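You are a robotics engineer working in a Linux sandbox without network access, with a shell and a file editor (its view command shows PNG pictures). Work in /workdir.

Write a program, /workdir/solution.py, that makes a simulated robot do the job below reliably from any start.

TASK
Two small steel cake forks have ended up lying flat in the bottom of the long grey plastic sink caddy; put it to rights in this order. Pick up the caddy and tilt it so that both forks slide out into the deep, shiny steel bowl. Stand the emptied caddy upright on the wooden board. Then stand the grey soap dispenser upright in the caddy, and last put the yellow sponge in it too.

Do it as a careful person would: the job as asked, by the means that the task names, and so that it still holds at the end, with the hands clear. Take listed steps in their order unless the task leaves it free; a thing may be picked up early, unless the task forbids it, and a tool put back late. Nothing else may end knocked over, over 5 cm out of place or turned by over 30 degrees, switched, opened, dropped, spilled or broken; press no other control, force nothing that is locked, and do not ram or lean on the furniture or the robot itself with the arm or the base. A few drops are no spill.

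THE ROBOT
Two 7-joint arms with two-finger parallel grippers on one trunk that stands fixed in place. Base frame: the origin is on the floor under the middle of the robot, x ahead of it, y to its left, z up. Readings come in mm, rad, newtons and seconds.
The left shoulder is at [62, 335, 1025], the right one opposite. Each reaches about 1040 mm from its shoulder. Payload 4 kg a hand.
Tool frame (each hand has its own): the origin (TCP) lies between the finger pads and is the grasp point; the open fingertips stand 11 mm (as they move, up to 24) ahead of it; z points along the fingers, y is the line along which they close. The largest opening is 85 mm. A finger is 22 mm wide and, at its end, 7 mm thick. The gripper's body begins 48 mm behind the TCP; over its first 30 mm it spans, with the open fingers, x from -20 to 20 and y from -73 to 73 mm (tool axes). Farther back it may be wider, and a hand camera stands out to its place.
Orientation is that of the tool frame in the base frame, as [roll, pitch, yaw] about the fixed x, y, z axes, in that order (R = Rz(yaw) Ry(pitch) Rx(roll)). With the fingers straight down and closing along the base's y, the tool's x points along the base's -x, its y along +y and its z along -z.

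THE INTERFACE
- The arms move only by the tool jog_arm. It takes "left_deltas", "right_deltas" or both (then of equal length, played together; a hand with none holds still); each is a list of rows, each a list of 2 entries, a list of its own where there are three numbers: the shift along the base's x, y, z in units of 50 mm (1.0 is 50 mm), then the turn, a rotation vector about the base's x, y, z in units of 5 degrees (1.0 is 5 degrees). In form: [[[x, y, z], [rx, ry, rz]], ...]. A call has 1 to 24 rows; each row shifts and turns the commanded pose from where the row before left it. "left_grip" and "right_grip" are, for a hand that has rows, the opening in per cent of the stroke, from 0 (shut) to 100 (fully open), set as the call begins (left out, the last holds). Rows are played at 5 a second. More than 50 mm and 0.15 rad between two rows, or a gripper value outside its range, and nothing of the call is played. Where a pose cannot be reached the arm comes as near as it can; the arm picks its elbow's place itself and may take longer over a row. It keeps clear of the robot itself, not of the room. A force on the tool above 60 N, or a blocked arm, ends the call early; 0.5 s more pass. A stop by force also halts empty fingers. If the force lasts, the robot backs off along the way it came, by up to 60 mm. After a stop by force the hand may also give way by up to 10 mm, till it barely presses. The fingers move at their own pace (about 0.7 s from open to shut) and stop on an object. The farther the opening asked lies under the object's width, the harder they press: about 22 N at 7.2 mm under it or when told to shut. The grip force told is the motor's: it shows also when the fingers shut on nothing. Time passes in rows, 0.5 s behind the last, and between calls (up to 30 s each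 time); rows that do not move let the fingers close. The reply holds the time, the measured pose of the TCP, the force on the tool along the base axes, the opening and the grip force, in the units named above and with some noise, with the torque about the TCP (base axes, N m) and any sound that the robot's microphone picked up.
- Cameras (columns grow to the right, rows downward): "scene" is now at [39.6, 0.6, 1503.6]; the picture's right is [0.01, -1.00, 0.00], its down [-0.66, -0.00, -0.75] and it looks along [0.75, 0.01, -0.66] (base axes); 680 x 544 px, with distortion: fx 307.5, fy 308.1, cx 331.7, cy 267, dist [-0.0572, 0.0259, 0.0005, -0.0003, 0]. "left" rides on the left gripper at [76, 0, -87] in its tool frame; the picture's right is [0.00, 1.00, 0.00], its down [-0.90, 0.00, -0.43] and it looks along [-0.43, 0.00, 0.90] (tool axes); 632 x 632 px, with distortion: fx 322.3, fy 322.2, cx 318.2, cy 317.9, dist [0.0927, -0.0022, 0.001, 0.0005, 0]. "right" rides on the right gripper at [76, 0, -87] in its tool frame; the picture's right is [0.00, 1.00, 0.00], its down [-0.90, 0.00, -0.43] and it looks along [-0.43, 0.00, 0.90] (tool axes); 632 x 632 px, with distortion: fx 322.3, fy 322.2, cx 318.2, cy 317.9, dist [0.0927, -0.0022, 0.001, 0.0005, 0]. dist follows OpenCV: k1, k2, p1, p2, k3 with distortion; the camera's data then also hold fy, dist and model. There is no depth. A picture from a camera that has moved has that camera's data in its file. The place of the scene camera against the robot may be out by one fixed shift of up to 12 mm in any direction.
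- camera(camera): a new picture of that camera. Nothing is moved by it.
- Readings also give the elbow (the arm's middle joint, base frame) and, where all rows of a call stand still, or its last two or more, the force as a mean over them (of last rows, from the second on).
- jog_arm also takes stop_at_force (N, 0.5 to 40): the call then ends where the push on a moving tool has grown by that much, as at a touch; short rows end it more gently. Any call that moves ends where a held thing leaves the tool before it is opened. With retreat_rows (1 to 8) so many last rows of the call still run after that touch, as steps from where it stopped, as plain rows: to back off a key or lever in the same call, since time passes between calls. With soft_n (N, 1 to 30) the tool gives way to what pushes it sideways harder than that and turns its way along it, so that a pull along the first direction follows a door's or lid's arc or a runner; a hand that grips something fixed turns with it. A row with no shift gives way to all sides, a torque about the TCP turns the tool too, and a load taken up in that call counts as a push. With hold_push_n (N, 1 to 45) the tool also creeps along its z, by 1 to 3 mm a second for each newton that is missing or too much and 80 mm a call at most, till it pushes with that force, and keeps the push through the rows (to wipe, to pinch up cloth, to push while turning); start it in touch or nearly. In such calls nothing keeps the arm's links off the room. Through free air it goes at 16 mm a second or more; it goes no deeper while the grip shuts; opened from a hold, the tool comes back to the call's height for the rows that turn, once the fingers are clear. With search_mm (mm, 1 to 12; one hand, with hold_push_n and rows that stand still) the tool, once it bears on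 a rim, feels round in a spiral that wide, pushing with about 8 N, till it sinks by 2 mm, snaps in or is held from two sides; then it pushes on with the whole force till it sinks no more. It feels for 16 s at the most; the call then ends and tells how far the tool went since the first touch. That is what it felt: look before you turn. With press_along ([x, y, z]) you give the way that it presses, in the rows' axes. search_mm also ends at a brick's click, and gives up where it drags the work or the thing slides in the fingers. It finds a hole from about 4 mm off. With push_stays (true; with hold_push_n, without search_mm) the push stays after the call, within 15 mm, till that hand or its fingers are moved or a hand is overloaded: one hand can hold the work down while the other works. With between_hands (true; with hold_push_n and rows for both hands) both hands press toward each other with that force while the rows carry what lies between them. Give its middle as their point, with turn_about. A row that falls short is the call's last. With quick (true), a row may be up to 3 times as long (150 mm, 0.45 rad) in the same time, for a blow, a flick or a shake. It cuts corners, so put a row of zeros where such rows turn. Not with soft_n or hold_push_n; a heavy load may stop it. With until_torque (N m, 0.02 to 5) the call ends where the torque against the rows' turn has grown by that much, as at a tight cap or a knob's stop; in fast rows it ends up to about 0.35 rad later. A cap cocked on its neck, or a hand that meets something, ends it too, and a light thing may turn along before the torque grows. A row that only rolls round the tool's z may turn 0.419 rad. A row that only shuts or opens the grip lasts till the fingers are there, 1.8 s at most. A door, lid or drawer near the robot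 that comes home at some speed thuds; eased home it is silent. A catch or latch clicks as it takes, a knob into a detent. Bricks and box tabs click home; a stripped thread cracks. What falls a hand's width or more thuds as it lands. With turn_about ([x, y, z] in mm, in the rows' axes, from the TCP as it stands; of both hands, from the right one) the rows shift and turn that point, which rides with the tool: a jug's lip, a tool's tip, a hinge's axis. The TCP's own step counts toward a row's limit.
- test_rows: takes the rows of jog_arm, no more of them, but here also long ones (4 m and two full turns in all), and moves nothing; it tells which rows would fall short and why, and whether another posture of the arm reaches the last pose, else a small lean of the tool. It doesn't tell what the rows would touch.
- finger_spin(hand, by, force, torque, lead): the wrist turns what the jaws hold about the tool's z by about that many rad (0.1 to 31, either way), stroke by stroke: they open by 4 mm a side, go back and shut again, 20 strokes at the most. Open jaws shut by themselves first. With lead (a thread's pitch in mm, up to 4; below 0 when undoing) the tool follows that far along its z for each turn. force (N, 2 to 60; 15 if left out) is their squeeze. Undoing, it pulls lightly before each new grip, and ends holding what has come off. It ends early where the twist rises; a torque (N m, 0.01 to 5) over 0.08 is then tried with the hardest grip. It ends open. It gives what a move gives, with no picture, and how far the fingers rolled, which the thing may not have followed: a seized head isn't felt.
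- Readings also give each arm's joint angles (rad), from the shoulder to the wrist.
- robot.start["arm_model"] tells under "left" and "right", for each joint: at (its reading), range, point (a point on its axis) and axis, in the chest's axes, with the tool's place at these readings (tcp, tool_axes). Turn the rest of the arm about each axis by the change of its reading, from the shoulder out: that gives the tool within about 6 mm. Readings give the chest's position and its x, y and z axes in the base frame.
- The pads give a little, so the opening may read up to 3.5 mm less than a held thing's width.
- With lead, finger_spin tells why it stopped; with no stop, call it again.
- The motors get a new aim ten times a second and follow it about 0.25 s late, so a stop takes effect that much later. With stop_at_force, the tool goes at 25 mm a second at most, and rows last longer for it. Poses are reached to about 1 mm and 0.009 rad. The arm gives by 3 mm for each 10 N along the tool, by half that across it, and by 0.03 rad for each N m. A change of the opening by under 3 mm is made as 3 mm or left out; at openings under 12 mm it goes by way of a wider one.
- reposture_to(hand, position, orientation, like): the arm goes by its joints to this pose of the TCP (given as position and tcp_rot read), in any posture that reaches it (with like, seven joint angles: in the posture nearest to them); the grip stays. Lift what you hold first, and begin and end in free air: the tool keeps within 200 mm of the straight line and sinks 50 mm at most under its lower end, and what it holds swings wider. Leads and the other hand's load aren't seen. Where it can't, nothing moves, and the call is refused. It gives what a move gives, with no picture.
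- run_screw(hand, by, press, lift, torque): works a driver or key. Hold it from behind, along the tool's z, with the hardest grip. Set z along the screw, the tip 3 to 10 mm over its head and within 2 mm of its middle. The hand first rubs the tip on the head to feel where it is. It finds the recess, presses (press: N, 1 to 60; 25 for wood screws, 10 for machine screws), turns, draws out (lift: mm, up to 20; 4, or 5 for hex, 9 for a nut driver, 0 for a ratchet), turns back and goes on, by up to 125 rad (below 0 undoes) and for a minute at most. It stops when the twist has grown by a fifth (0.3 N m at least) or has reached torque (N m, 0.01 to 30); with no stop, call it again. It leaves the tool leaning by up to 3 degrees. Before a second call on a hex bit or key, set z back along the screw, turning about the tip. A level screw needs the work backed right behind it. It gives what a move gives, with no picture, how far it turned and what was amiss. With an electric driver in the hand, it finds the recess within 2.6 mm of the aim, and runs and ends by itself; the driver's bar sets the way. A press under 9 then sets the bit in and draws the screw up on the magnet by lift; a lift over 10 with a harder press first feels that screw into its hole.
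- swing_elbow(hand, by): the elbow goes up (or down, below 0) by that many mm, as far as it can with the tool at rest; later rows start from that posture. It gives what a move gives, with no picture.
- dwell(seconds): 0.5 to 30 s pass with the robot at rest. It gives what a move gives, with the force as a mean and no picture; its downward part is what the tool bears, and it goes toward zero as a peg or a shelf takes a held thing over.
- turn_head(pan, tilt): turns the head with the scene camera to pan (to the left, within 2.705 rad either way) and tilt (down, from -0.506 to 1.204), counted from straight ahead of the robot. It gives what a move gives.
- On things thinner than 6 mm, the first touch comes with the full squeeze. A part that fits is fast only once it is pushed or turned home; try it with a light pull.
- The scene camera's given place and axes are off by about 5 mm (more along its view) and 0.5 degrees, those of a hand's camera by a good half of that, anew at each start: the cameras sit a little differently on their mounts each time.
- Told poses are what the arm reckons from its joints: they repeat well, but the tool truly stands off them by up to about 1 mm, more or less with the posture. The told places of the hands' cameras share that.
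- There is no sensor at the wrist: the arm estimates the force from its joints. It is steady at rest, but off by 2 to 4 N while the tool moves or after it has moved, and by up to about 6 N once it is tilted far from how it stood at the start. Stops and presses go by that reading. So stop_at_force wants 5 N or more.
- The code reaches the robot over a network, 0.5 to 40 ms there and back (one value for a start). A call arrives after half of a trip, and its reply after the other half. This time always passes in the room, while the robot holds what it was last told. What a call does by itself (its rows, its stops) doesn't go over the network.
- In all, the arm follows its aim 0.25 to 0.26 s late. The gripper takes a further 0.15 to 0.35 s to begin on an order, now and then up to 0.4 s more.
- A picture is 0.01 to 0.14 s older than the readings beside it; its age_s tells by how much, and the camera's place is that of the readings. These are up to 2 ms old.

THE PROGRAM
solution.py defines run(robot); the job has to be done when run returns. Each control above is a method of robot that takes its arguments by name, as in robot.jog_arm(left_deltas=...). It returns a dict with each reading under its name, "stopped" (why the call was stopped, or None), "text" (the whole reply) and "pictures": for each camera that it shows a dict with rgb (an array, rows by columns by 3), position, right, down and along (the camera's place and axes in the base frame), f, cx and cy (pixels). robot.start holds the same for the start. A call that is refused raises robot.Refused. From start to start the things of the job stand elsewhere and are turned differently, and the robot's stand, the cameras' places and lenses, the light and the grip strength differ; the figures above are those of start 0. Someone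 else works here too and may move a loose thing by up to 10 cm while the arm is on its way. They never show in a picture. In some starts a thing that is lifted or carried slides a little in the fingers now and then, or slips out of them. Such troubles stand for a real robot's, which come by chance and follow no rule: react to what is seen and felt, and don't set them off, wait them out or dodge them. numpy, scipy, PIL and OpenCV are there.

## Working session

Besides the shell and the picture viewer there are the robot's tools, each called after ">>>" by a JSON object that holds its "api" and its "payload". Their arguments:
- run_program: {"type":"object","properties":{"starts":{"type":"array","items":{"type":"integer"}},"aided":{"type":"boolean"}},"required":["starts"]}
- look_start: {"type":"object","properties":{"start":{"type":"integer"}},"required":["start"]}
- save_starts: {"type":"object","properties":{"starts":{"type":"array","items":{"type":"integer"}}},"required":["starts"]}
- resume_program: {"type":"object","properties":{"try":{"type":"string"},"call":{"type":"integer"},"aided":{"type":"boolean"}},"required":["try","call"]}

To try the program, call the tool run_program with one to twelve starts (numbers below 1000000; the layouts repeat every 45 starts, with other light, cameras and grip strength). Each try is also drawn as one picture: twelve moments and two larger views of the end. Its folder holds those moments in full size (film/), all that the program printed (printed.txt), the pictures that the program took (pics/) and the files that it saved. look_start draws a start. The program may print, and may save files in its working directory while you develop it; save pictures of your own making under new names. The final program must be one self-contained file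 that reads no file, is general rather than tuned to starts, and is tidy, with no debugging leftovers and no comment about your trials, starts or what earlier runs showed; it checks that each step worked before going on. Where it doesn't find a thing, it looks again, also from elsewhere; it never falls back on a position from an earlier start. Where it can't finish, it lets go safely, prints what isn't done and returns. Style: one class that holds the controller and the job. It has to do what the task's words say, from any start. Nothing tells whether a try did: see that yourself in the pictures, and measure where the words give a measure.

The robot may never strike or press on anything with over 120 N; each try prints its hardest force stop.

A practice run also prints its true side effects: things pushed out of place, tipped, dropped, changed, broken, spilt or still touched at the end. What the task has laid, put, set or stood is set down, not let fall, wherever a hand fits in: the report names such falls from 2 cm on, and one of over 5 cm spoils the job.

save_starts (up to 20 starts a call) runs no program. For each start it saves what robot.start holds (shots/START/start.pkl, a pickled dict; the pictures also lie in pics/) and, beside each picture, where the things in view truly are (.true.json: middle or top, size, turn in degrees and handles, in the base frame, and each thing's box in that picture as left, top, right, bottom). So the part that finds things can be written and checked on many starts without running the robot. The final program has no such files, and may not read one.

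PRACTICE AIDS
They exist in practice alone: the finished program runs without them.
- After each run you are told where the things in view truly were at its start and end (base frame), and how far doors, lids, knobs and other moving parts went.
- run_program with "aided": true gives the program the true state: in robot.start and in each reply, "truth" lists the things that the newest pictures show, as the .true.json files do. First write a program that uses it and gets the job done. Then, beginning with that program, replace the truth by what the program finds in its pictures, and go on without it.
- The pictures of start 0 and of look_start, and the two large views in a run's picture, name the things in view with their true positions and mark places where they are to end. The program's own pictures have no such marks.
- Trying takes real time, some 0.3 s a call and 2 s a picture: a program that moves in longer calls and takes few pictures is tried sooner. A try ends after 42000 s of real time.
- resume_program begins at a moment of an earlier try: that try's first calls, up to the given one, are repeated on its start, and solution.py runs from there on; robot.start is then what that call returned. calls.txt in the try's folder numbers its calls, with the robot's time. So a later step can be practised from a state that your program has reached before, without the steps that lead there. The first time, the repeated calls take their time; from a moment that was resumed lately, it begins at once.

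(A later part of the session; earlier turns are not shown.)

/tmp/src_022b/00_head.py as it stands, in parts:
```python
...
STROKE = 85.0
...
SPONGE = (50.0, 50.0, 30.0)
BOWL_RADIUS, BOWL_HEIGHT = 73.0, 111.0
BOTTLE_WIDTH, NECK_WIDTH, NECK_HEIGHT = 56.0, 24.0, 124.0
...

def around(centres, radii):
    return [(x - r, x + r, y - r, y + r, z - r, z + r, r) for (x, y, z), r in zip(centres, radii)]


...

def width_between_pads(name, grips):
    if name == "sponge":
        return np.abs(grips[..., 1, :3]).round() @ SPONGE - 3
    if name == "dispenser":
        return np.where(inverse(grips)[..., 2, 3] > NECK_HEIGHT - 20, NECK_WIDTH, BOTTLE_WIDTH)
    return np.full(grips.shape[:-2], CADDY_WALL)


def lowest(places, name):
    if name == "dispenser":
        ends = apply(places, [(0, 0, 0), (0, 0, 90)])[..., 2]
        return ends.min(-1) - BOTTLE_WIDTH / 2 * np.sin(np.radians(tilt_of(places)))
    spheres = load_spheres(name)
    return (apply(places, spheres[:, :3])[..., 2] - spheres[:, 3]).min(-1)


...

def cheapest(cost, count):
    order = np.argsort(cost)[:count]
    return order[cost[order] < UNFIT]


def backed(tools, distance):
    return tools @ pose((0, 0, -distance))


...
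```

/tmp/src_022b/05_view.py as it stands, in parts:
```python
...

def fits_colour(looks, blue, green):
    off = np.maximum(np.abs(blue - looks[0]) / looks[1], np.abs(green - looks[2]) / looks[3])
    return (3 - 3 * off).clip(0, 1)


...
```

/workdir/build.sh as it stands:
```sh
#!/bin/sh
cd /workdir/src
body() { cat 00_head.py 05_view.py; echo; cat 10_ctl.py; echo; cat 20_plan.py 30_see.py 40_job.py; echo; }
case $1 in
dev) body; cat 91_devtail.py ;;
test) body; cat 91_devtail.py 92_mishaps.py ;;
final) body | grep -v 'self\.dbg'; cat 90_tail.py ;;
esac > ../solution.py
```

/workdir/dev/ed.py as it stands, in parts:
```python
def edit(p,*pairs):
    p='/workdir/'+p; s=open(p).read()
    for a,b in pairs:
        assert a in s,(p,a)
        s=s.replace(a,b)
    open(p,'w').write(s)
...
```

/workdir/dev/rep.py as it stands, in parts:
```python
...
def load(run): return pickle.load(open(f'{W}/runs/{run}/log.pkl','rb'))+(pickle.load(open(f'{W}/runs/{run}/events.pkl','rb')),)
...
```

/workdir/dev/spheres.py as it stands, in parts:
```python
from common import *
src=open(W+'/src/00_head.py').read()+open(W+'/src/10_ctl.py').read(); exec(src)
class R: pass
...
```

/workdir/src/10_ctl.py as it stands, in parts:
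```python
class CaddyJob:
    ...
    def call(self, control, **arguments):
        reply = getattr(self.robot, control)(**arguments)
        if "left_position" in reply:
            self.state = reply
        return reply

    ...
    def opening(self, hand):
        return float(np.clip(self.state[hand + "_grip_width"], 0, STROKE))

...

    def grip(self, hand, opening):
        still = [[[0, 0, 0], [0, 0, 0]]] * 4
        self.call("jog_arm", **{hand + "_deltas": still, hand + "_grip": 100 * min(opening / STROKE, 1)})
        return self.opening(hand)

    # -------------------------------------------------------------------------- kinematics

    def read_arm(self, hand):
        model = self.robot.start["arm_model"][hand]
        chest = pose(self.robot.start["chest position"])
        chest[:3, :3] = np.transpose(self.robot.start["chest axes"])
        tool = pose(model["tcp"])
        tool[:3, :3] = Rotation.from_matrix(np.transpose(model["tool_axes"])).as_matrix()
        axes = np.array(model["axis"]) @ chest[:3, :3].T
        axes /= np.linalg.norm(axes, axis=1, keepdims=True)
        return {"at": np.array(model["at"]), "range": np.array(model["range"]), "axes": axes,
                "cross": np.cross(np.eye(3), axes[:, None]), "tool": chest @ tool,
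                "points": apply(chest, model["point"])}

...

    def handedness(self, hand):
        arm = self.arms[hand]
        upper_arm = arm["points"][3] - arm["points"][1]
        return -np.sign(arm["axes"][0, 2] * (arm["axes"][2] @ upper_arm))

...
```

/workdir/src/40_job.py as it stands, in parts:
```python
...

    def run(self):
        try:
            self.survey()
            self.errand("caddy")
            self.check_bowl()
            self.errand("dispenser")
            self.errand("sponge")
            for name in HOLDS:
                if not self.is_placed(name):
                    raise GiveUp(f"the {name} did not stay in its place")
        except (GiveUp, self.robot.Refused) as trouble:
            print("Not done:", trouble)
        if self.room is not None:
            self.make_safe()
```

```bash
cd /workdir/dev; python3 - <<'E'
from ed import *
edit('src/00_head.py',('BOWL_RADIUS, BOWL_HEIGHT = 73.0, 111.0','BOWL_HEIGHT = 111.0'),
('def width_between_pads(name, grips):\n','def width_between_pads(name, grips):\n    """How wide a thing is where the pads meet it, for its poses in the tool frame."""\n'),
('def lowest(places, name):\n','def lowest(places, name):\n    """The height of a thing\'s lowest point."""\n'),
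('def cheapest(cost, count):\n','def cheapest(cost, count):\n    """Indices of the lowest costs that are not unfit."""\n'),
('def backed(tools, distance):\n','def backed(tools, distance):\n    """Poses of the tool, drawn back along the fingers."""\n'),
('def around(centres, radii):\n','def around(centres, radii):\n    """The bounds of blocks that enclose some spheres."""\n'))
edit('src/05_view.py',('def fits_colour(looks, blue, green):\n','def fits_colour(looks, blue, green):\n    """How well a colour fits a look, from 0 to 1."""\n'))
edit('src/10_ctl.py',('    def read_arm(self, hand):\n','    def read_arm(self, hand):\n        """An arm\'s joints and tool in the base frame, as the robot describes them."""\n'),
('    def handedness(self, hand):\n','    def handedness(self, hand):\n        """The sign with which the upper arm\'s roll undoes a turn of the first joint."""\n'),
('    def grip(self, hand, opening):\n','    def grip(self, hand, opening):\n        """Drives the fingers toward an opening and waits for them."""\n'),
('        self.call("jog_arm", **{hand + "_deltas": still, hand + "_grip": 100 * min(opening / STROKE, 1)})\n        return self.opening(hand)\n','        self.call("jog_arm", **{hand + "_deltas": still, hand + "_grip": 100 * min(opening / STROKE, 1)})\n'))
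edit('src/40_job.py',('    def run(self):\n','    def run(self):\n        """Does the steps in their order and leaves both hands empty and clear."""\n'))
for f in ('10_ctl.py','90_tail.py'):
    p='/workdir/src/'+f; s=open(p).read().rstrip('\n')+'\n'; open(p,'w').write(s)
E
cd /workdir; grep -n "= self.grip(\|if self.grip(\|(self.grip(" src/*.py; ./build.sh final; python3 -c "import solution"; grep -n -B3 -A2 -E '^def run|- planning' solution.py; grep -n "dbg\|print(" solution.py; grep -n "#" solution.py | cut -c1-150; cp -r src /tmp/src_023
```

```text
774-        return (np.concatenate([upper, fore, apply(tools, spheres[:, :3])], 1),
775-                np.r_[[58.0] * 5, [52.0] * 4, spheres[:, 3]])
776-
777:    # ---------------------------------------------------------------------------- planning
778-
779-    def penalty(self, gap, comfortable):
--
1701-            self.make_safe()
1702-
1703-
1704:def run(robot):
1705-    CaddyJob(robot).run()
1424:        print("Not done: the caddy is empty, but no fork shows in the bowl.")
1678:                print(f"Trying again: {mishap}.")
1699:            print("Not done:", trouble)
22:# Sizes of the things: length, width, height.
30:NARROWING = ((10, 25, 26, 52), (141, 136, 120, 102))  # openings of the fingers round the bottle, and how high up
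32:# How edges look: the middle and half range of the blueness inside them, the same for the
33:# greenness, the step in each that counts as plain, and the weights of that step in hue, of a step
34:# to brighter inside and of any step in brightness. The counter's own colour counts as neutral.
47:# The convex parts of each thing: a look, then rings of length, width, corner radius, height (, x).
57:# The edges of an open finger's pad that its hand's camera sees, as a line in the tool frame.
60:# The ways in which each thing can lie: the height at which its colour shows, the headings worth
61:# trying, and its pose (position, yaw, pitch, roll) over the point under its middle.
69:ALIKE = {"board": 180, "caddy": 180, "bowl": 1, "dispenser": 360, "sponge": 90}  # after such a turn
70:FOUND = {"board": 0.45, "caddy": 0.48, "bowl": 0.64, "dispenser": 0.5, "sponge": 0.3}  # least agreement
72:# What each thing fills, as upright blocks: x0, x1, y0, y1, z0, z1, corner radius.
84:# The kitchen's fittings, in a frame at the inner corner of the counter's edge with x across
85:# the sink's run and y along it. Where that frame lies is measured anew from the pictures.
86:SINK = (265.0, 348.0, 180.0)  # x, y, radius
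88:BASIN_EXIT = (218.0, 296.0, 0.0)  # a thing comes up out of the sink here, clear of the tap
90:    (585, 700, -700, 1200, 0, 2500, 0), (-900, 700, -700, -575, 0, 2500, 0),  # walls
91:    (574, 700, 280, 1200, 0, 2500, 0),  # window
92:    (265, 600, -600, 315, 1372, 2500, 0), (-900, 600, -600, -278, 1372, 2500, 0),  # wall units
93:    (235, 600, -600, 315, 1480, 2500, 0), (-900, 600, -600, -250, 1480, 2500, 0),  # their handles
94:    (-560, 360, -600, -410, 1090, 1400, 0),  # shelf
95:    (272, 600, -385, 10, 900, 1025, 15), (298, 426, -126, 3, 900, 1106, 40),  # rack, spoons
96:    (140, 272, -440, -308, 900, 1065, 66),  # stacked bowls
97:    (-270, -20, -490, -303, 900, 1035, 30), (-395, -319, -288, -212, 900, 1030, 38),  # glasses
98:    (-570, -355, -560, -255, 900, 1125, 40),  # jug
99:    (-695, -580, -295, -178, 900, 965, 57),  # cup and saucer
100:    (478, 528, 352, 404, 900, 1200, 25), (300, 520, 360, 402, 1110, 1215, 20),  # tap
101:    (298, 345, 362, 408, 1040, 1130, 23),  # spout
102:    (480, 516, 305, 360, 938, 974, 5), (404, 500, 298, 319, 950, 976, 8),  # lever
103:    (410, 580, 560, 740, 900, 1150, 80), (20, 240, 590, 830, 900, 960, 30),  # plant, cloth
104:    (0, 600, 800, 1200, 900, 1000, 0), (90, 330, 880, 1200, 900, 1120, 50),  # hob, pot
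107:SURVEY = ((110, -70, 930), (-130, -130, 920), (470, 150, 990),  # points to look at, in this order
111:# Openings of the fingers for each thing: to squeeze it, and the least that shows that it is held;
112:# then by how much they open to let it go.
115:SUPPORTS = {"caddy": "board", "dispenser": "caddy", "sponge": "caddy"}  # where each thing is to end
116:STANDOFF = 100.0  # how far back along the fingers a grasp begins and ends
117:DIP = 16.0  # how far the fingers sink away from under the pump's nozzle
118:LIFT = 35  # how far a thing is raised before its hold is checked
122:POUR_BACK = 55.0  # the caddy's lip stays this far short of the bowl's middle: forks topple far over it
124:FORK_ROOM = -42.0  # a fork that stands in the far end reaches to here; the fingers stay behind it
125:DISPENSER_SEAT = 54.0  # from the middle of the caddy
126:HAND_CAMERA = (76.0, 0.0, -87.0)  # in the tool frame
127:WRIST = 310.0  # the wrist joint lies this far behind the TCP
128:EASY_REACH, FULL_REACH = 690.0, 730.0  # from the shoulder to the wrist
129:UNFIT = 1000.0  # a plan that costs this much collides or is out of reach
356:# ------------------------------------------------------------------------------------ pictures
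627:        self.mounts = {camera: pose() for camera in CAMERAS}  # corrections of the cameras' frames
628:        self.tints = {camera: [] for camera in CAMERAS}  # the counter's colour as each camera sees it
633:        self.tried = []  # poses of the tool at earlier grasps
634:        self.held = None  # name, hand and the thing's pose in the tool frame
635:        self.origin = None  # where that thing was picked up
636:        self.width = 0.0  # the opening of the fingers round it, when last checked
638:    # ------------------------------------------------------------------ readings and moves
694:    # -------------------------------------------------------------------------- kinematics
777:    # ---------------------------------------------------------------------------- planning
1091:            liking = 0.005 * (lean - 65) ** 2 + 1.5 * (1 - np.cos(np.radians(heading))) ** 2  # nozzle away
1140:    # ------------------------------------------------------------------------------ seeing
1259:        in_sink = place[2, 3] < COUNTER - 50  # where edges are faint and nothing else lies
1308:    # ----------------------------------------------------------------------------- looking
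1452:    # ----------------------------------------------------------------------------- the job
1554:        clear = shifted(self.tool(hand), pose(yaw=headings[0])[:3, 0] * -30)  # of a fork that leans on the lip
1600:            depth = 30 if is_under_pump(name, end, grip) else 8  # it hangs less far down if it has swung
```

>>> {"api": "run_program", "payload": {"starts": [135,136,137,138,139,140,141,142], "aided": false}}

```text
start 135: the program ran to its end; ended at 300 s after 165 calls; force stops 0; side effects: none; picture: runs/023_start135/film.png
truly, at the start (base frame, mm): sink caddy middle [832.0, -46.0, 927.0], turned -150.0 degrees; small steel mixing bowl middle [709.0, 140.0, 956.0], turned -45.0 degrees; cake fork middle [839.0, -59.0, 907.0], turned -150.0 degrees; cake fork middle [825.0, -34.0, 907.0], turned -150.0 degrees; sandwich board middle [589.0, -211.0, 906.0], turned 37.0 degrees; washing-up liquid dispenser middle [848.0, 413.0, 963.0], turned -21.0 degrees; sink caddy top [832.0, -46.0, 906.0], turned -150.0 degrees; dish sponge middle [827.0, -191.0, 915.0]
truly, at the end (base frame, mm): sink caddy middle [589.0, -210.0, 939.0], turned -143.0 degrees; small steel mixing bowl middle [709.0, 140.0, 956.0], turned -45.0 degrees; cake fork middle [700.0, 127.0, 954.0], turned 45.0 degrees; cake fork middle [687.0, 145.0, 953.0], turned -33.0 degrees; sandwich board middle [589.0, -211.0, 906.0], turned 37.0 degrees; washing-up liquid dispenser middle [543.0, -244.0, 980.0], turned -47.0 degrees; sink caddy top [589.0, -210.0, 918.0], turned -143.0 degrees; dish sponge middle [614.0, -193.0, 933.0]; soap pump middle [532.0, -255.0, 1072.0], slid to -0.0 (shut 0.0, open 14.0); blue dish cloth middle [252.0, 560.0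, 916.0], its own corners [[170.0, 519.0, 901.0], [274.0, 482.0, 902.0], [371.0, 554.0, 901.0], [201.0, 667.0, 924.0]], 51% lying open; water glass middle [580.0, -452.0, 963.0], turned -20.0 degrees; black patterned coffee cup middle [378.0, -641.0, 931.0], turned -26.0 degrees; tap spout middle [674.0, 533.0, 1117.0], turned to 0.0 degrees (shut -35.0, open 50.0); glass water jug middle [573.0, -579.0, 1008.0], turned -155.0 degrees; black patterned coffee saucer middle [370.0, -638.0, 908.0], turned -45.0 degrees
truly, parts that move: tap spout turns from -35 (shut) to 50 (open) degrees: 0 at the start, 0 to 0 on the way, 0 at the end; plate wall cupboard door turns from 0 (shut) to 92 (open) degrees: 0 at the start, 0 to 0 on the way, 0 at the end; kitchen tap lever turns from 0 (shut) to 48 (open) degrees: -0 at the start, -0 to -0 on the way, -0 at the end; soap pump slides from 0 (shut) to 14 (open) mm: -0 at the start, -0 to -0 on the way, -0 at the end; corner drawer slides from 0 (shut) to 379 (open) mm: 0 at the start, 0 to 0 on the way, 0 at the end

start 136: the program ran to its end; ended at 244 s after 151 calls; force stops 0; side effects: none; picture: runs/023_start136/film.png
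truly, at the start (base frame, mm): sink caddy middle [540.0, -636.0, 927.0], turned -102.0 degrees; small steel mixing bowl middle [518.0, -412.0, 956.0], turned -3.0 degrees; cake fork middle [554.0, -639.0, 907.0], turned -102.0 degrees; sandwich board middle [211.0, -588.0, 906.0], turned -15.0 degrees; washing-up liquid dispenser middle [892.0, -343.0, 962.0], turned -175.0 degrees; dish sponge middle [400.0, -720.0, 915.0]; hob spark button middle [505.0, 375.0, 964.0], slid to -0.0 (shut 0.0, open 3.0); front left hob knob middle [585.0, 375.0, 970.0], turned to 0.0 degrees (shut 0.0, open 160.0); blue dish cloth middle [524.0, 217.0, 916.0], its own corners [[437.0, 247.0, 901.0], [485.0, 147.0, 902.0], [604.0, 129.0, 901.0], [564.0, 329.0, 924.0]], 51% lying open; steel soup pot lid middle [605.0, 555.0, 1089.0], turned -90.0 degrees; back left hob knob middle [670.0, 375.0, 970.0], turned to 0.0 degrees (shut 0.0, open 160.0); steel soup pot middle [605.0, 555.0, 1027.0], turned -90.0 degrees; front right hob knob middle [755.0, 375.0, 970.0], turned to 0.0 degrees (shut 0.0, open 160.0); hob drawer middle [626.0, 379.0, 764.0], slid to 0.0 (shut 0.0, open 379.0)
truly, at the end (base frame, mm): sink caddy middle [216.0, -585.0, 939.0], turned 0.0 degrees; small steel mixing bowl middle [518.0, -412.0, 956.0], turned -3.0 degrees; cake fork middle [507.0, -399.0, 953.0], turned 98.0 degrees; cake fork middle [530.0, -402.0, 953.0], turned 2.0 degrees; sandwich board middle [211.0, -588.0, 906.0], turned -15.0 degrees; washing-up liquid dispenser middle [159.0, -583.0, 980.0], turned 0.0 degrees; sink caddy top [216.0, -585.0, 918.0], turned 0.0 degrees; dish sponge middle [242.0, -582.0, 933.0]; hob spark button middle [505.0, 375.0, 964.0], slid to -0.0 (shut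 0.0, open 3.0); soap pump middle [159.0, -598.0, 1072.0], slid to -0.0 (shut 0.0, open 14.0); front left hob knob middle [585.0, 375.0, 970.0], turned to 0.0 degrees (shut 0.0, open 160.0); steel soup pot lid middle [605.0, 555.0, 1089.0], turned -90.0 degrees; steel soup pot middle [605.0, 555.0, 1027.0], turned -90.0 degrees; blue dish cloth middle [524.0, 217.0, 916.0], its own corners [[437.0, 247.0, 901.0], [485.0, 147.0, 902.0], [604.0, 129.0, 901.0], [564.0, 329.0, 924.0]], 51% lying open; back left hob knob middle [670.0, 375.0, 970.0], turned to 0.0 degrees (shut 0.0, open 160.0)
truly, parts that move: hob spark button slides from 0 (shut) to 3 (open) mm: -0 at the start, -0 to -0 on the way, -0 at the end; front left hob knob turns from 0 (shut) to 160 (open) degrees: 0 at the start, 0 to 0 on the way, 0 at the end; back left hob knob turns from 0 (shut) to 160 (open) degrees: 0 at the start, 0 to 0 on the way, 0 at the end; front right hob knob turns from 0 (shut) to 160 (open) degrees: 0 at the start, 0 to 0 on the way, 0 at the end; hob drawer slides from 0 (shut) to 379 (open) mm: 0 at the start, 0 to 0 on the way, 0 at the end; tap spout turns from -35 (shut) to 50 (open) degrees: 0 at the start, 0 to 0 on the way, 0 at the end; kitchen tap lever turns from 0 (shut) to 48 (open) degrees: -0 at the start, -0 to -0 on the way, -0 at the end; soap pump slides from 0 (shut) to 14 (open) mm: -0 at the start, -0 to -0 on the way, -0 at the end

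start 137: the program ran to its end; ended at 298 s after 168 calls; force stops 0; side effects: none; picture: runs/023_start137/film.png
truly, at the start (base frame, mm): sink caddy middle [774.0, 16.0, 927.0], turned -132.0 degrees; small steel mixing bowl middle [652.0, 134.0, 956.0], turned -130.0 degrees; cake fork middle [784.0, 6.0, 907.0], turned -132.0 degrees; cake fork middle [763.0, 25.0, 907.0], turned -132.0 degrees; sandwich board middle [622.0, -232.0, 906.0], turned 128.0 degrees; washing-up liquid dispenser middle [889.0, 385.0, 962.0], turned 139.0 degrees; sink caddy top [774.0, 16.0, 906.0], turned -132.0 degrees; dish sponge middle [827.0, -191.0, 915.0]
truly, at the end (base frame, mm): sink caddy middle [624.0, -234.0, 939.0], turned 129.0 degrees; small steel mixing bowl middle [652.0, 134.0, 956.0], turned -130.0 degrees; cake fork middle [685.0, 116.0, 963.0], turned 147.0 degrees; cake fork middle [666.0, 145.0, 952.0], turned -137.0 degrees; sandwich board middle [622.0, -232.0, 906.0], turned 128.0 degrees; washing-up liquid dispenser middle [589.0, -190.0, 980.0], turned 134.0 degrees; sink caddy top [624.0, -234.0, 918.0], turned 129.0 degrees; dish sponge middle [644.0, -257.0, 933.0]; blue dish cloth middle [252.0, 559.0, 916.0], its own corners [[170.0, 519.0, 901.0], [274.0, 482.0, 902.0], [372.0, 554.0, 901.0], [201.0, 667.0, 924.0]], 51% lying open; soap pump middle [600.0, -179.0, 1072.0], slid to -0.0 (shut 0.0, open 14.0); water glass middle [580.0, -453.0, 963.0], turned -20.0 degrees; black patterned coffee cup middle [377.0, -641.0, 931.0], turned -26.0 degrees; tap spout middle [675.0, 533.0, 1117.0], turned to 0.0 degrees (shut -35.0, open 50.0); glass water jug middle [572.0, -580.0, 1008.0], turned -155.0 degrees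; black patterned coffee saucer middle [370.0, -638.0, 908.0], turned -45.0 degrees
truly, parts that move: tap spout turns from -35 (shut) to 50 (open) degrees: 0 at the start, 0 to 0 on the way, 0 at the end; corner drawer slides from 0 (shut) to 379 (open) mm: 0 at the start, 0 to 0 on the way, 0 at the end; kitchen tap lever turns from 0 (shut) to 48 (open) degrees: -0 at the start, -0 to -0 on the way, -0 at the end; soap pump slides from 0 (shut) to 14 (open) mm: -0 at the start, -0 to -0 on the way, -0 at the end; plate wall cupboard door turns from 0 (shut) to 92 (open) degrees: 0 at the start, 0 to 0 on the way, 0 at the end

start 138: the program ran to its end; ended at 224 s after 142 calls; force stops 0; side effects: sink caddy was dropped, not set down; sink caddy was let fall 8 cm into its place; picture: runs/023_start138/film.png
truly, at the start (base frame, mm): sink caddy middle [485.0, -639.0, 927.0], turned 109.0 degrees; small steel mixing bowl middle [453.0, -415.0, 956.0], turned -175.0 degrees; cake fork middle [472.0, -644.0, 907.0], turned 109.0 degrees; cake fork middle [498.0, -634.0, 907.0], turned 109.0 degrees; sandwich board middle [168.0, -570.0, 906.0], turned -3.0 degrees; washing-up liquid dispenser middle [863.0, -289.0, 962.0], turned -98.0 degrees; sink caddy top [485.0, -639.0, 906.0], turned 109.0 degrees; dish sponge middle [350.0, -720.0, 915.0]; hob spark button middle [455.0, 375.0, 964.0], slid to -0.0 (shut 0.0, open 3.0); front left hob knob middle [535.0, 375.0, 970.0], turned to 0.0 degrees (shut 0.0, open 160.0); blue dish cloth middle [474.0, 217.0, 916.0], its own corners [[387.0, 247.0, 901.0], [435.0, 147.0, 902.0], [554.0, 129.0, 901.0], [514.0, 329.0, 924.0]], 51% lying open; steel soup pot lid middle [555.0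, 555.0, 1089.0], turned -90.0 degrees; back left hob knob middle [620.0, 375.0, 970.0], turned to 0.0 degrees (shut 0.0, open 160.0); steel soup pot middle [555.0, 555.0, 1027.0], turned -90.0 degrees; front right hob knob middle [705.0, 375.0, 970.0], turned to 0.0 degrees (shut 0.0, open 160.0); hob drawer middle [576.0, 379.0, 764.0], slid to 0.0 (shut 0.0, open 379.0)
truly, at the end (base frame, mm): sink caddy middle [483.0, -594.0, 927.0], turned 116.0 degrees; small steel mixing bowl middle [453.0, -415.0, 956.0], turned -175.0 degrees; cake fork middle [478.0, -624.0, 907.0], turned 114.0 degrees; cake fork middle [495.0, -612.0, 907.0], turned 110.0 degrees; sandwich board middle [168.0, -570.0, 906.0], turned -3.0 degrees; washing-up liquid dispenser middle [863.0, -289.0, 962.0], turned -98.0 degrees; sink caddy top [483.0, -594.0, 906.0], turned 116.0 degrees; dish sponge middle [350.0, -720.0, 915.0]; hob spark button middle [455.0, 375.0, 964.0], slid to -0.0 (shut 0.0, open 3.0); steel soup pot lid middle [555.0, 555.0, 1089.0], turned -90.0 degrees; front left hob knob middle [535.0, 375.0, 970.0], turned to 0.0 degrees (shut 0.0, open 160.0); steel soup pot middle [555.0, 555.0, 1027.0], turned -90.0 degrees; back left hob knob middle [620.0, 375.0, 970.0], turned to 0.0 degrees (shut 0.0, open 160.0); blue dish cloth middle [474.0, 217.0, 916.0], its own corners [[387.0, 247.0, 901.0], [435.0, 147.0, 902.0], [554.0, 129.0, 901.0], [514.0, 329.0, 924.0]], 51% lying open; front right hob knob middle [705.0, 375.0, 970.0], turned to 0.0 degrees (shut 0.0, open 160.0)
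truly, parts that move: hob spark button slides from 0 (shut) to 3 (open) mm: -0 at the start, -0 to -0 on the way, -0 at the end; front left hob knob turns from 0 (shut) to 160 (open) degrees: 0 at the start, 0 to 0 on the way, 0 at the end; back left hob knob turns from 0 (shut) to 160 (open) degrees: 0 at the start, 0 to 0 on the way, 0 at the end; front right hob knob turns from 0 (shut) to 160 (open) degrees: 0 at the start, 0 to 0 on the way, 0 at the end; hob drawer slides from 0 (shut) to 379 (open) mm: 0 at the start, 0 to 0 on the way, 0 at the end; glass wall cupboard door turns from 0 (shut) to 92 (open) degrees: 0 at the start, 0 to 0 on the way, 0 at the end; tap spout turns from -35 (shut) to 50 (open) degrees: 0 at the start, 0 to 0 on the way, 0 at the end; soap pump slides from 0 (shut) to 14 (open) mm: -0 at the start, -0 to -0 on the way, -0 at the end
Trying again: the caddy slipped out.
Trying again: the caddy slid in the fingers.
Trying again: no way to reach the caddy.
Trying again: no way to reach the caddy.
Trying again: no way to reach the caddy.
Trying again: no way to reach the caddy.
Trying again: no way to reach the caddy.
Trying again: no way to reach the caddy.
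Trying again: no way to reach the caddy.
Trying again: no way to reach the caddy.
Trying again: no way to reach the caddy.
Trying again: no way to reach the caddy.
Not done: the caddy is not in its place

start 139: the program ran to its end; ended at 313 s after 186 calls; force stops 0; side effects: none; picture: runs/023_start139/film.png
truly, at the start (base frame, mm): sink caddy middle [516.0, -615.0, 927.0], turned -107.0 degrees; small steel mixing bowl middle [517.0, -387.0, 956.0], turned 137.0 degrees; cake fork middle [529.0, -619.0, 907.0], turned -107.0 degrees; sandwich board middle [246.0, -617.0, 906.0], turned 175.0 degrees; washing-up liquid dispenser middle [868.0, -244.0, 963.0], turned -46.0 degrees; dish sponge middle [400.0, -720.0, 915.0]; hob spark button middle [505.0, 375.0, 964.0], slid to -0.0 (shut 0.0, open 3.0); front left hob knob middle [585.0, 375.0, 970.0], turned to 0.0 degrees (shut 0.0, open 160.0); blue dish cloth middle [524.0, 217.0, 916.0], its own corners [[437.0, 247.0, 901.0], [485.0, 147.0, 902.0], [604.0, 129.0, 901.0], [564.0, 329.0, 924.0]], 51% lying open; steel soup pot lid middle [605.0, 555.0, 1089.0], turned -90.0 degrees; back left hob knob middle [670.0, 375.0, 970.0], turned to 0.0 degrees (shut 0.0, open 160.0); steel soup pot middle [605.0, 555.0, 1027.0], turned -90.0 degrees; hob drawer middle [626.0, 379.0, 764.0], slid to 0.0 (shut 0.0, open 379.0)
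truly, at the end (base frame, mm): sink caddy middle [251.0, -617.0, 939.0], turned -6.0 degrees; small steel mixing bowl middle [519.0, -387.0, 956.0], turned 134.0 degrees; cake fork middle [506.0, -404.0, 955.0], turned -95.0 degrees; cake fork middle [510.0, -377.0, 952.0], turned 153.0 degrees; sandwich board middle [246.0, -617.0, 906.0], turned 175.0 degrees; washing-up liquid dispenser middle [196.0, -612.0, 980.0], turned -65.0 degrees; sink caddy top [251.0, -617.0, 918.0], turned -6.0 degrees; dish sponge middle [290.0, -619.0, 933.0]; hob spark button middle [505.0, 375.0, 964.0], slid to -0.0 (shut 0.0, open 3.0); soap pump middle [182.0, -619.0, 1072.0], slid to -0.0 (shut 0.0, open 14.0); front left hob knob middle [585.0, 375.0, 970.0], turned to 0.0 degrees (shut 0.0, open 160.0); steel soup pot lid middle [605.0, 555.0, 1089.0], turned -90.0 degrees; steel soup pot middle [605.0, 555.0, 1027.0], turned -90.0 degrees; blue dish cloth middle [524.0, 217.0, 916.0], its own corners [[437.0, 247.0, 901.0], [485.0, 147.0, 902.0], [604.0, 129.0, 901.0], [564.0, 329.0, 924.0]], 51% lying open; back left hob knob middle [670.0, 375.0, 970.0], turned to 0.0 degrees (shut 0.0, open 160.0)
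truly, parts that move: hob spark button slides from 0 (shut) to 3 (open) mm: -0 at the start, -0 to -0 on the way, -0 at the end; front left hob knob turns from 0 (shut) to 160 (open) degrees: 0 at the start, 0 to 0 on the way, 0 at the end; back left hob knob turns from 0 (shut) to 160 (open) degrees: 0 at the start, 0 to 0 on the way, 0 at the end; hob drawer slides from 0 (shut) to 379 (open) mm: 0 at the start, 0 to 0 on the way, 0 at the end; glass wall cupboard door turns from 0 (shut) to 92 (open) degrees: 0 at the start, 0 to 0 on the way, 0 at the end; soap pump slides from 0 (shut) to 14 (open) mm: -0 at the start, -0 to -0 on the way, -0 at the end; tap spout turns from -35 (shut) to 50 (open) degrees: 0 at the start, 0 to 0 on the way, 0 at the end; kitchen tap lever turns from 0 (shut) to 48 (open) degrees: -0 at the start, -0 to -0 on the way, -0 at the end
Trying again: the dispenser is no longer there.

start 140: the program ran to its end; ended at 289 s after 163 calls; force stops 0; side effects: none; picture: runs/023_start140/film.png
truly, at the start (base frame, mm): sink caddy middle [844.0, -23.0, 927.0], turned -58.0 degrees; small steel mixing bowl middle [675.0, 92.0, 956.0], turned 47.0 degrees; cake fork middle [856.0, -15.0, 907.0], turned -58.0 degrees; sandwich board middle [626.0, -211.0, 906.0], turned 48.0 degrees; washing-up liquid dispenser middle [779.0, 221.0, 962.0], turned -178.0 degrees; sink caddy top [844.0, -23.0, 906.0], turned -58.0 degrees; dish sponge middle [827.0, -191.0, 915.0]
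truly, at the end (base frame, mm): sink caddy middle [625.0, -216.0, 939.0], turned -118.0 degrees; small steel mixing bowl middle [675.0, 92.0, 956.0], turned 48.0 degrees; cake fork middle [669.0, 125.0, 960.0], turned -117.0 degrees; cake fork middle [660.0, 85.0, 951.0], turned 27.0 degrees; sandwich board middle [626.0, -211.0, 906.0], turned 48.0 degrees; washing-up liquid dispenser middle [650.0, -166.0, 980.0], turned -176.0 degrees; sink caddy top [625.0, -216.0, 918.0], turned -118.0 degrees; dish sponge middle [608.0, -249.0, 933.0]; blue dish cloth middle [252.0, 559.0, 916.0], its own corners [[170.0, 519.0, 901.0], [274.0, 482.0, 902.0], [372.0, 554.0, 901.0], [201.0, 667.0, 924.0]], 51% lying open; water glass middle [580.0, -453.0, 963.0], turned -20.0 degrees; black patterned coffee cup middle [377.0, -641.0, 931.0], turned -26.0 degrees; tap spout middle [675.0, 533.0, 1117.0], turned to 0.0 degrees (shut -35.0, open 50.0); glass water jug middle [572.0, -580.0, 1008.0], turned -155.0 degrees; black patterned coffee saucer middle [370.0, -638.0, 908.0], turned -45.0 degrees; soap pump middle [649.0, -151.0, 1072.0], slid to -0.0 (shut 0.0, open 14.0)
truly, parts that move: tap spout turns from -35 (shut) to 50 (open) degrees: 0 at the start, 0 to 0 on the way, 0 at the end; kitchen tap lever turns from 0 (shut) to 48 (open) degrees: -0 at the start, -0 to -0 on the way, -0 at the end; soap pump slides from 0 (shut) to 14 (open) mm: -0 at the start, -0 to -0 on the way, -0 at the end; corner drawer slides from 0 (shut) to 379 (open) mm: 0 at the start, 0 to 0 on the way, 0 at the end

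start 141: the program ran to its end; ended at 257 s after 154 calls; force stops 0; side effects: none; picture: runs/023_start141/film.png
truly, at the start (base frame, mm): sink caddy middle [561.0, -605.0, 927.0], turned -168.0 degrees; small steel mixing bowl middle [600.0, -402.0, 956.0], turned -90.0 degrees; cake fork middle [564.0, -619.0, 907.0], turned -168.0 degrees; sandwich board middle [303.0, -590.0, 906.0], turned 120.0 degrees; washing-up liquid dispenser middle [960.0, -271.0, 962.0], turned 147.0 degrees; dish sponge middle [450.0, -720.0, 915.0]; hob spark button middle [555.0, 375.0, 964.0], slid to -0.0 (shut 0.0, open 3.0); front left hob knob middle [635.0, 375.0, 970.0], turned to 0.0 degrees (shut 0.0, open 160.0); blue dish cloth middle [574.0, 217.0, 916.0], its own corners [[487.0, 247.0, 901.0], [535.0, 147.0, 902.0], [654.0, 129.0, 901.0], [614.0, 329.0, 924.0]], 51% lying open; steel soup pot lid middle [655.0, 555.0, 1089.0], turned -90.0 degrees; steel soup pot middle [655.0, 555.0, 1027.0], turned -90.0 degrees; back left hob knob middle [720.0, 375.0, 970.0], turned to 0.0 degrees (shut 0.0, open 160.0)
truly, at the end (base frame, mm): sink caddy middle [306.0, -588.0, 939.0], turned 120.0 degrees; small steel mixing bowl middle [600.0, -402.0, 956.0], turned -90.0 degrees; cake fork middle [578.0, -357.0, 967.0], turned -51.0 degrees; cake fork middle [614.0, -388.0, 953.0], turned -161.0 degrees; sandwich board middle [303.0, -590.0, 906.0], turned 120.0 degrees; washing-up liquid dispenser middle [332.0, -635.0, 980.0], turned 30.0 degrees; sink caddy top [306.0, -588.0, 918.0], turned 120.0 degrees; dish sponge middle [289.0, -550.0, 933.0]; soap pump middle [340.0, -648.0, 1072.0], slid to -0.0 (shut 0.0, open 14.0); front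 left hob knob middle [635.0, 375.0, 970.0], turned to 0.0 degrees (shut 0.0, open 160.0); blue dish cloth middle [574.0, 217.0, 916.0], its own corners [[487.0, 247.0, 901.0], [535.0, 147.0, 902.0], [654.0, 129.0, 901.0], [614.0, 329.0, 924.0]], 51% lying open; steel soup pot middle [655.0, 555.0, 1027.0], turned -90.0 degrees; back left hob knob middle [720.0, 375.0, 970.0], turned to 0.0 degrees (shut 0.0, open 160.0)
truly, parts that move: hob spark button slides from 0 (shut) to 3 (open) mm: -0 at the start, -0 to -0 on the way, -0 at the end; front left hob knob turns from 0 (shut) to 160 (open) degrees: 0 at the start, 0 to 0 on the way, 0 at the end; back left hob knob turns from 0 (shut) to 160 (open) degrees: 0 at the start, 0 to 0 on the way, 0 at the end; tap spout turns from -35 (shut) to 50 (open) degrees: 0 at the start, 0 to 0 on the way, 0 at the end; soap pump slides from 0 (shut) to 14 (open) mm: -0 at the start, -0 to -0 on the way, -0 at the end; kitchen tap lever turns from 0 (shut) to 48 (open) degrees: -0 at the start, -0 to -0 on the way, -0 at the end; corner drawer slides from 0 (shut) to 379 (open) mm: 0 at the start, 0 to 0 on the way, 0 at the end

start 142: the program ran to its end; ended at 281 s after 156 calls; force stops 0; side effects: none; picture: runs/023_start142/film.png
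truly, at the start (base frame, mm): sink caddy middle [810.0, 0.0, 927.0], turned -143.0 degrees; small steel mixing bowl middle [649.0, 134.0, 956.0], turned 14.0 degrees; cake fork middle [819.0, -11.0, 907.0], turned -143.0 degrees; cake fork middle [802.0, 11.0, 907.0], turned -143.0 degrees; sandwich board middle [651.0, -249.0, 906.0], turned -123.0 degrees; washing-up liquid dispenser middle [805.0, 247.0, 962.0], turned -98.0 degrees; sink caddy top [810.0, 0.0, 906.0], turned -143.0 degrees; dish sponge middle [827.0, -191.0, 915.0]
truly, at the end (base frame, mm): sink caddy middle [645.0, -252.0, 939.0], turned -123.0 degrees; small steel mixing bowl middle [649.0, 134.0, 956.0], turned 14.0 degrees; cake fork middle [639.0, 124.0, 954.0], turned 38.0 degrees; cake fork middle [624.0, 128.0, 954.0], turned 51.0 degrees; sandwich board middle [651.0, -249.0, 906.0], turned -123.0 degrees; washing-up liquid dispenser middle [612.0, -300.0, 980.0], turned -121.0 degrees; sink caddy top [645.0, -252.0, 918.0], turned -123.0 degrees; dish sponge middle [661.0, -228.0, 933.0]; soap pump middle [599.0, -292.0, 1072.0], slid to -0.0 (shut 0.0, open 14.0); blue dish cloth middle [252.0, 559.0, 916.0], its own corners [[170.0, 519.0, 901.0], [274.0, 482.0, 902.0], [372.0, 554.0, 901.0], [201.0, 667.0, 924.0]], 51% lying open; water glass middle [580.0, -453.0, 963.0], turned -20.0 degrees; black patterned coffee cup middle [377.0, -641.0, 931.0], turned -26.0 degrees; tap spout middle [675.0, 533.0, 1117.0], turned to 0.0 degrees (shut -35.0, open 50.0); glass water jug middle [572.0, -580.0, 1008.0], turned -155.0 degrees; black patterned coffee saucer middle [370.0, -638.0, 908.0], turned -45.0 degrees
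truly, parts that move: tap spout turns from -35 (shut) to 50 (open) degrees: 0 at the start, 0 to 0 on the way, 0 at the end; soap pump slides from 0 (shut) to 14 (open) mm: -0 at the start, -0 to -0 on the way, -0 at the end; kitchen tap lever turns from 0 (shut) to 48 (open) degrees: -0 at the start, -0 to -0 on the way, -0 at the end; corner drawer slides from 0 (shut) to 379 (open) mm: 0 at the start, 0 to 0 on the way, 0 at the end
```

View /workdir/runs/023_start138/film.png

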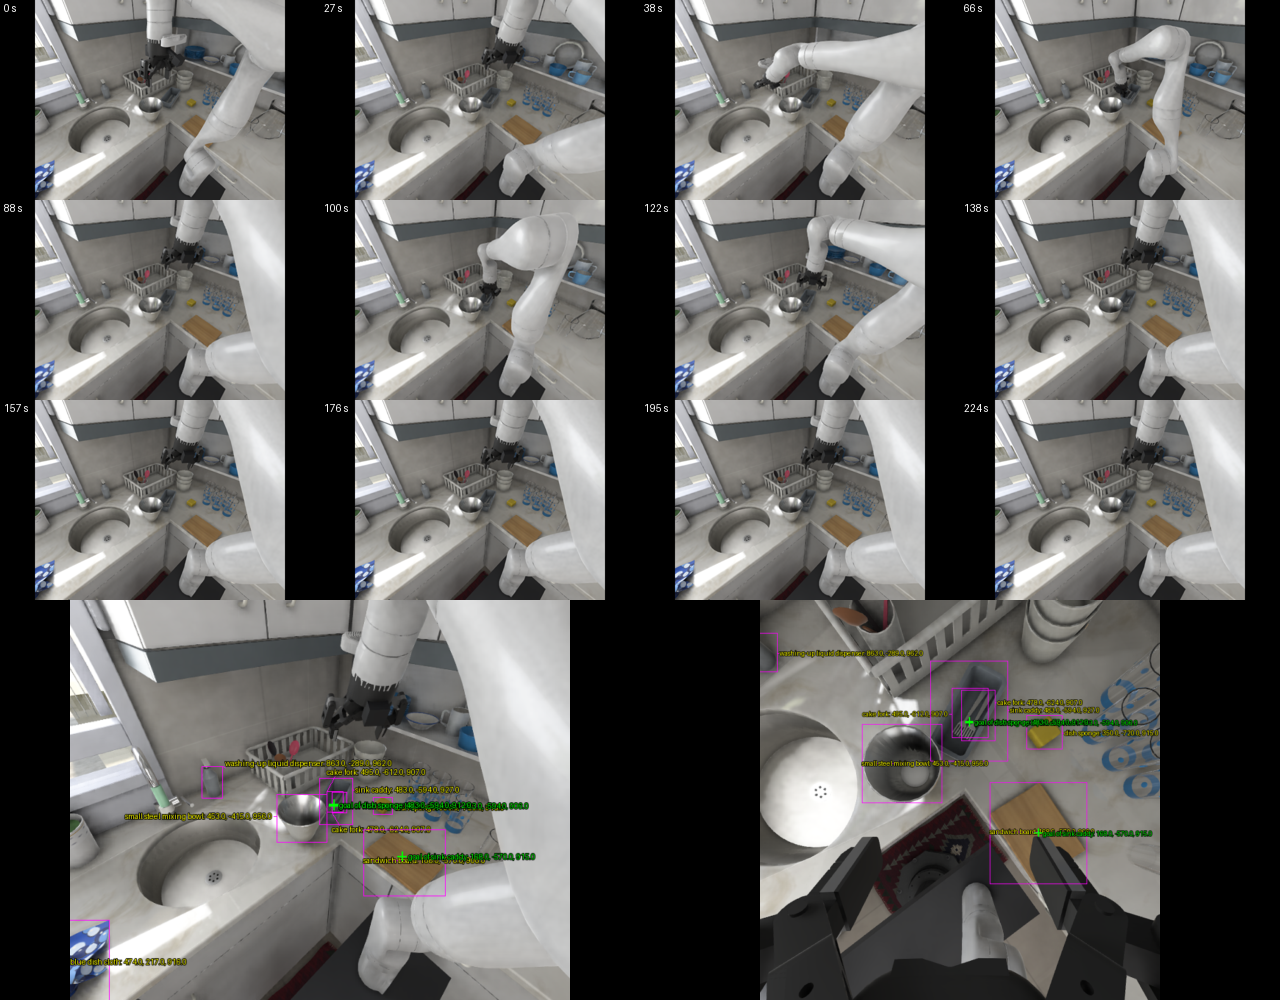

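```bash
cd /workdir/runs/023_start138; sed -n 20,85p calls.txt | cut -c1-210; ls pics | head -60 | tr '\n' ' '
```

```text
20 38.3 s camera
21 40.4 s reposture_to
22 42.4 s reposture_to
23 54.1 s jog_arm
24 56.0 s reposture_to
25 57.8 s reposture_to
26 58.5 s jog_arm
27 58.5 s camera
28 60.3 s jog_arm
29 60.3 s camera
30 62.8 s jog_arm
31 64.8 s jog_arm
32 66.3 s jog_arm
33 66.3 s camera
34 66.3 s camera
35 66.4 s camera
36 69.0 s jog_arm
37 70.5 s jog_arm
38 70.5 s camera
39 70.5 s camera
40 70.6 s camera
41 72.5 s jog_arm
42 73.5 s jog_arm
43 74.4 s jog_arm
44 75.3 s jog_arm
45 76.2 s jog_arm
46 78.5 s jog_arm
47 80.2 s reposture_to
48 81.9 s reposture_to
49 83.7 s reposture_to
50 85.4 s reposture_to
51 85.4 s camera
52 87.9 s reposture_to
53 87.9 s camera
54 87.9 s camera
55 88.0 s camera
56 95.1 s jog_arm
57 97.3 s reposture_to
58 99.5 s reposture_to
59 100.2 s jog_arm
60 100.2 s camera
61 101.8 s jog_arm
62 101.8 s camera
63 104.3 s jog_arm
64 106.2 s jog_arm
65 107.8 s jog_arm
66 107.8 s camera
67 107.8 s camera
68 107.8 s camera
69 109.7 s jog_arm
70 110.5 s jog_arm
71 113.3 s jog_arm
72 115.0 s jog_arm
73 117.7 s jog_arm
74 119.8 s jog_arm
75 121.5 s reposture_to
76 123.2 s reposture_to
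77 125.7 s reposture_to
78 125.7 s camera
79 127.9 s reposture_to
80 127.9 s camera
81 128.0 s camera
82 128.0 s camera
83 135.4 s reposture_to
84 135.4 s camera
85 137.6 s reposture_to
000_left.json 000_left.png 000_right.json 000_right.png 000_scene.json 000_scene.png 013_scene.json 013_scene.png 014_left.json 014_left.png 015_right.json 015_right.png 017_right.json 017_right.png 021_right.json 021_right.png 026_right.json 026_right.png 034_right.json 034_right.png 037_right.json 037_right.png 042_scene.json 042_scene.png 043_left.json 043_left.png 044_right.json 044_right.png 047_scene.json 047_scene.png 048_left.json 048_left.png 049_right.json 049_right.png 062_right.json 062_right.png 065_scene.json 065_scene.png 066_left.json 066_left.png 067_right.json 067_right.png 074_right.json 074_right.png 076_right.json 076_right.png 081_scene.json 081_scene.png 082_left.json 082_left.png 083_right.json 083_right.png 095_right.json 095_right.png 097_scene.json 097_scene.png 098_left.json 098_left.png 099_right.json 099_right.png 
```

```bash
cd /workdir/runs/023_start138/pics; python3 - <<'E'
import cv2,numpy as np,json
fs=['037_right','044_right','043_left','049_right','048_left','062_right','076_right','083_right','082_left','095_right']
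ims=[]
for f in fs:
    im=cv2.resize(cv2.imread(f+'.png'),(380,380),interpolation=cv2.INTER_AREA); cv2.putText(im,f,(4,14),0,.5,(0,255,255)); ims.append(im)
    print(f,json.load(open(f+'.json'))['position'])
cv2.imwrite('/workdir/pics/z.png',np.vstack([np.hstack(ims[:5]),np.hstack(ims[5:])]))
E
```

```text
037_right [518.0, -607.5, 1085.5]
044_right [521.0, -618.1, 1081.8]
043_left [378.0, 376.9, 1354.6]
049_right [521.0, -616.8, 1182.6]
048_left [377.9, 376.8, 1354.6]
062_right [478.6, -627.6, 1270.6]
076_right [441.1, -598.6, 1084.7]
083_right [445.8, -610.3, 1082.9]
082_left [378.0, 376.9, 1354.6]
095_right [474.0, -592.1, 1270.5]
```

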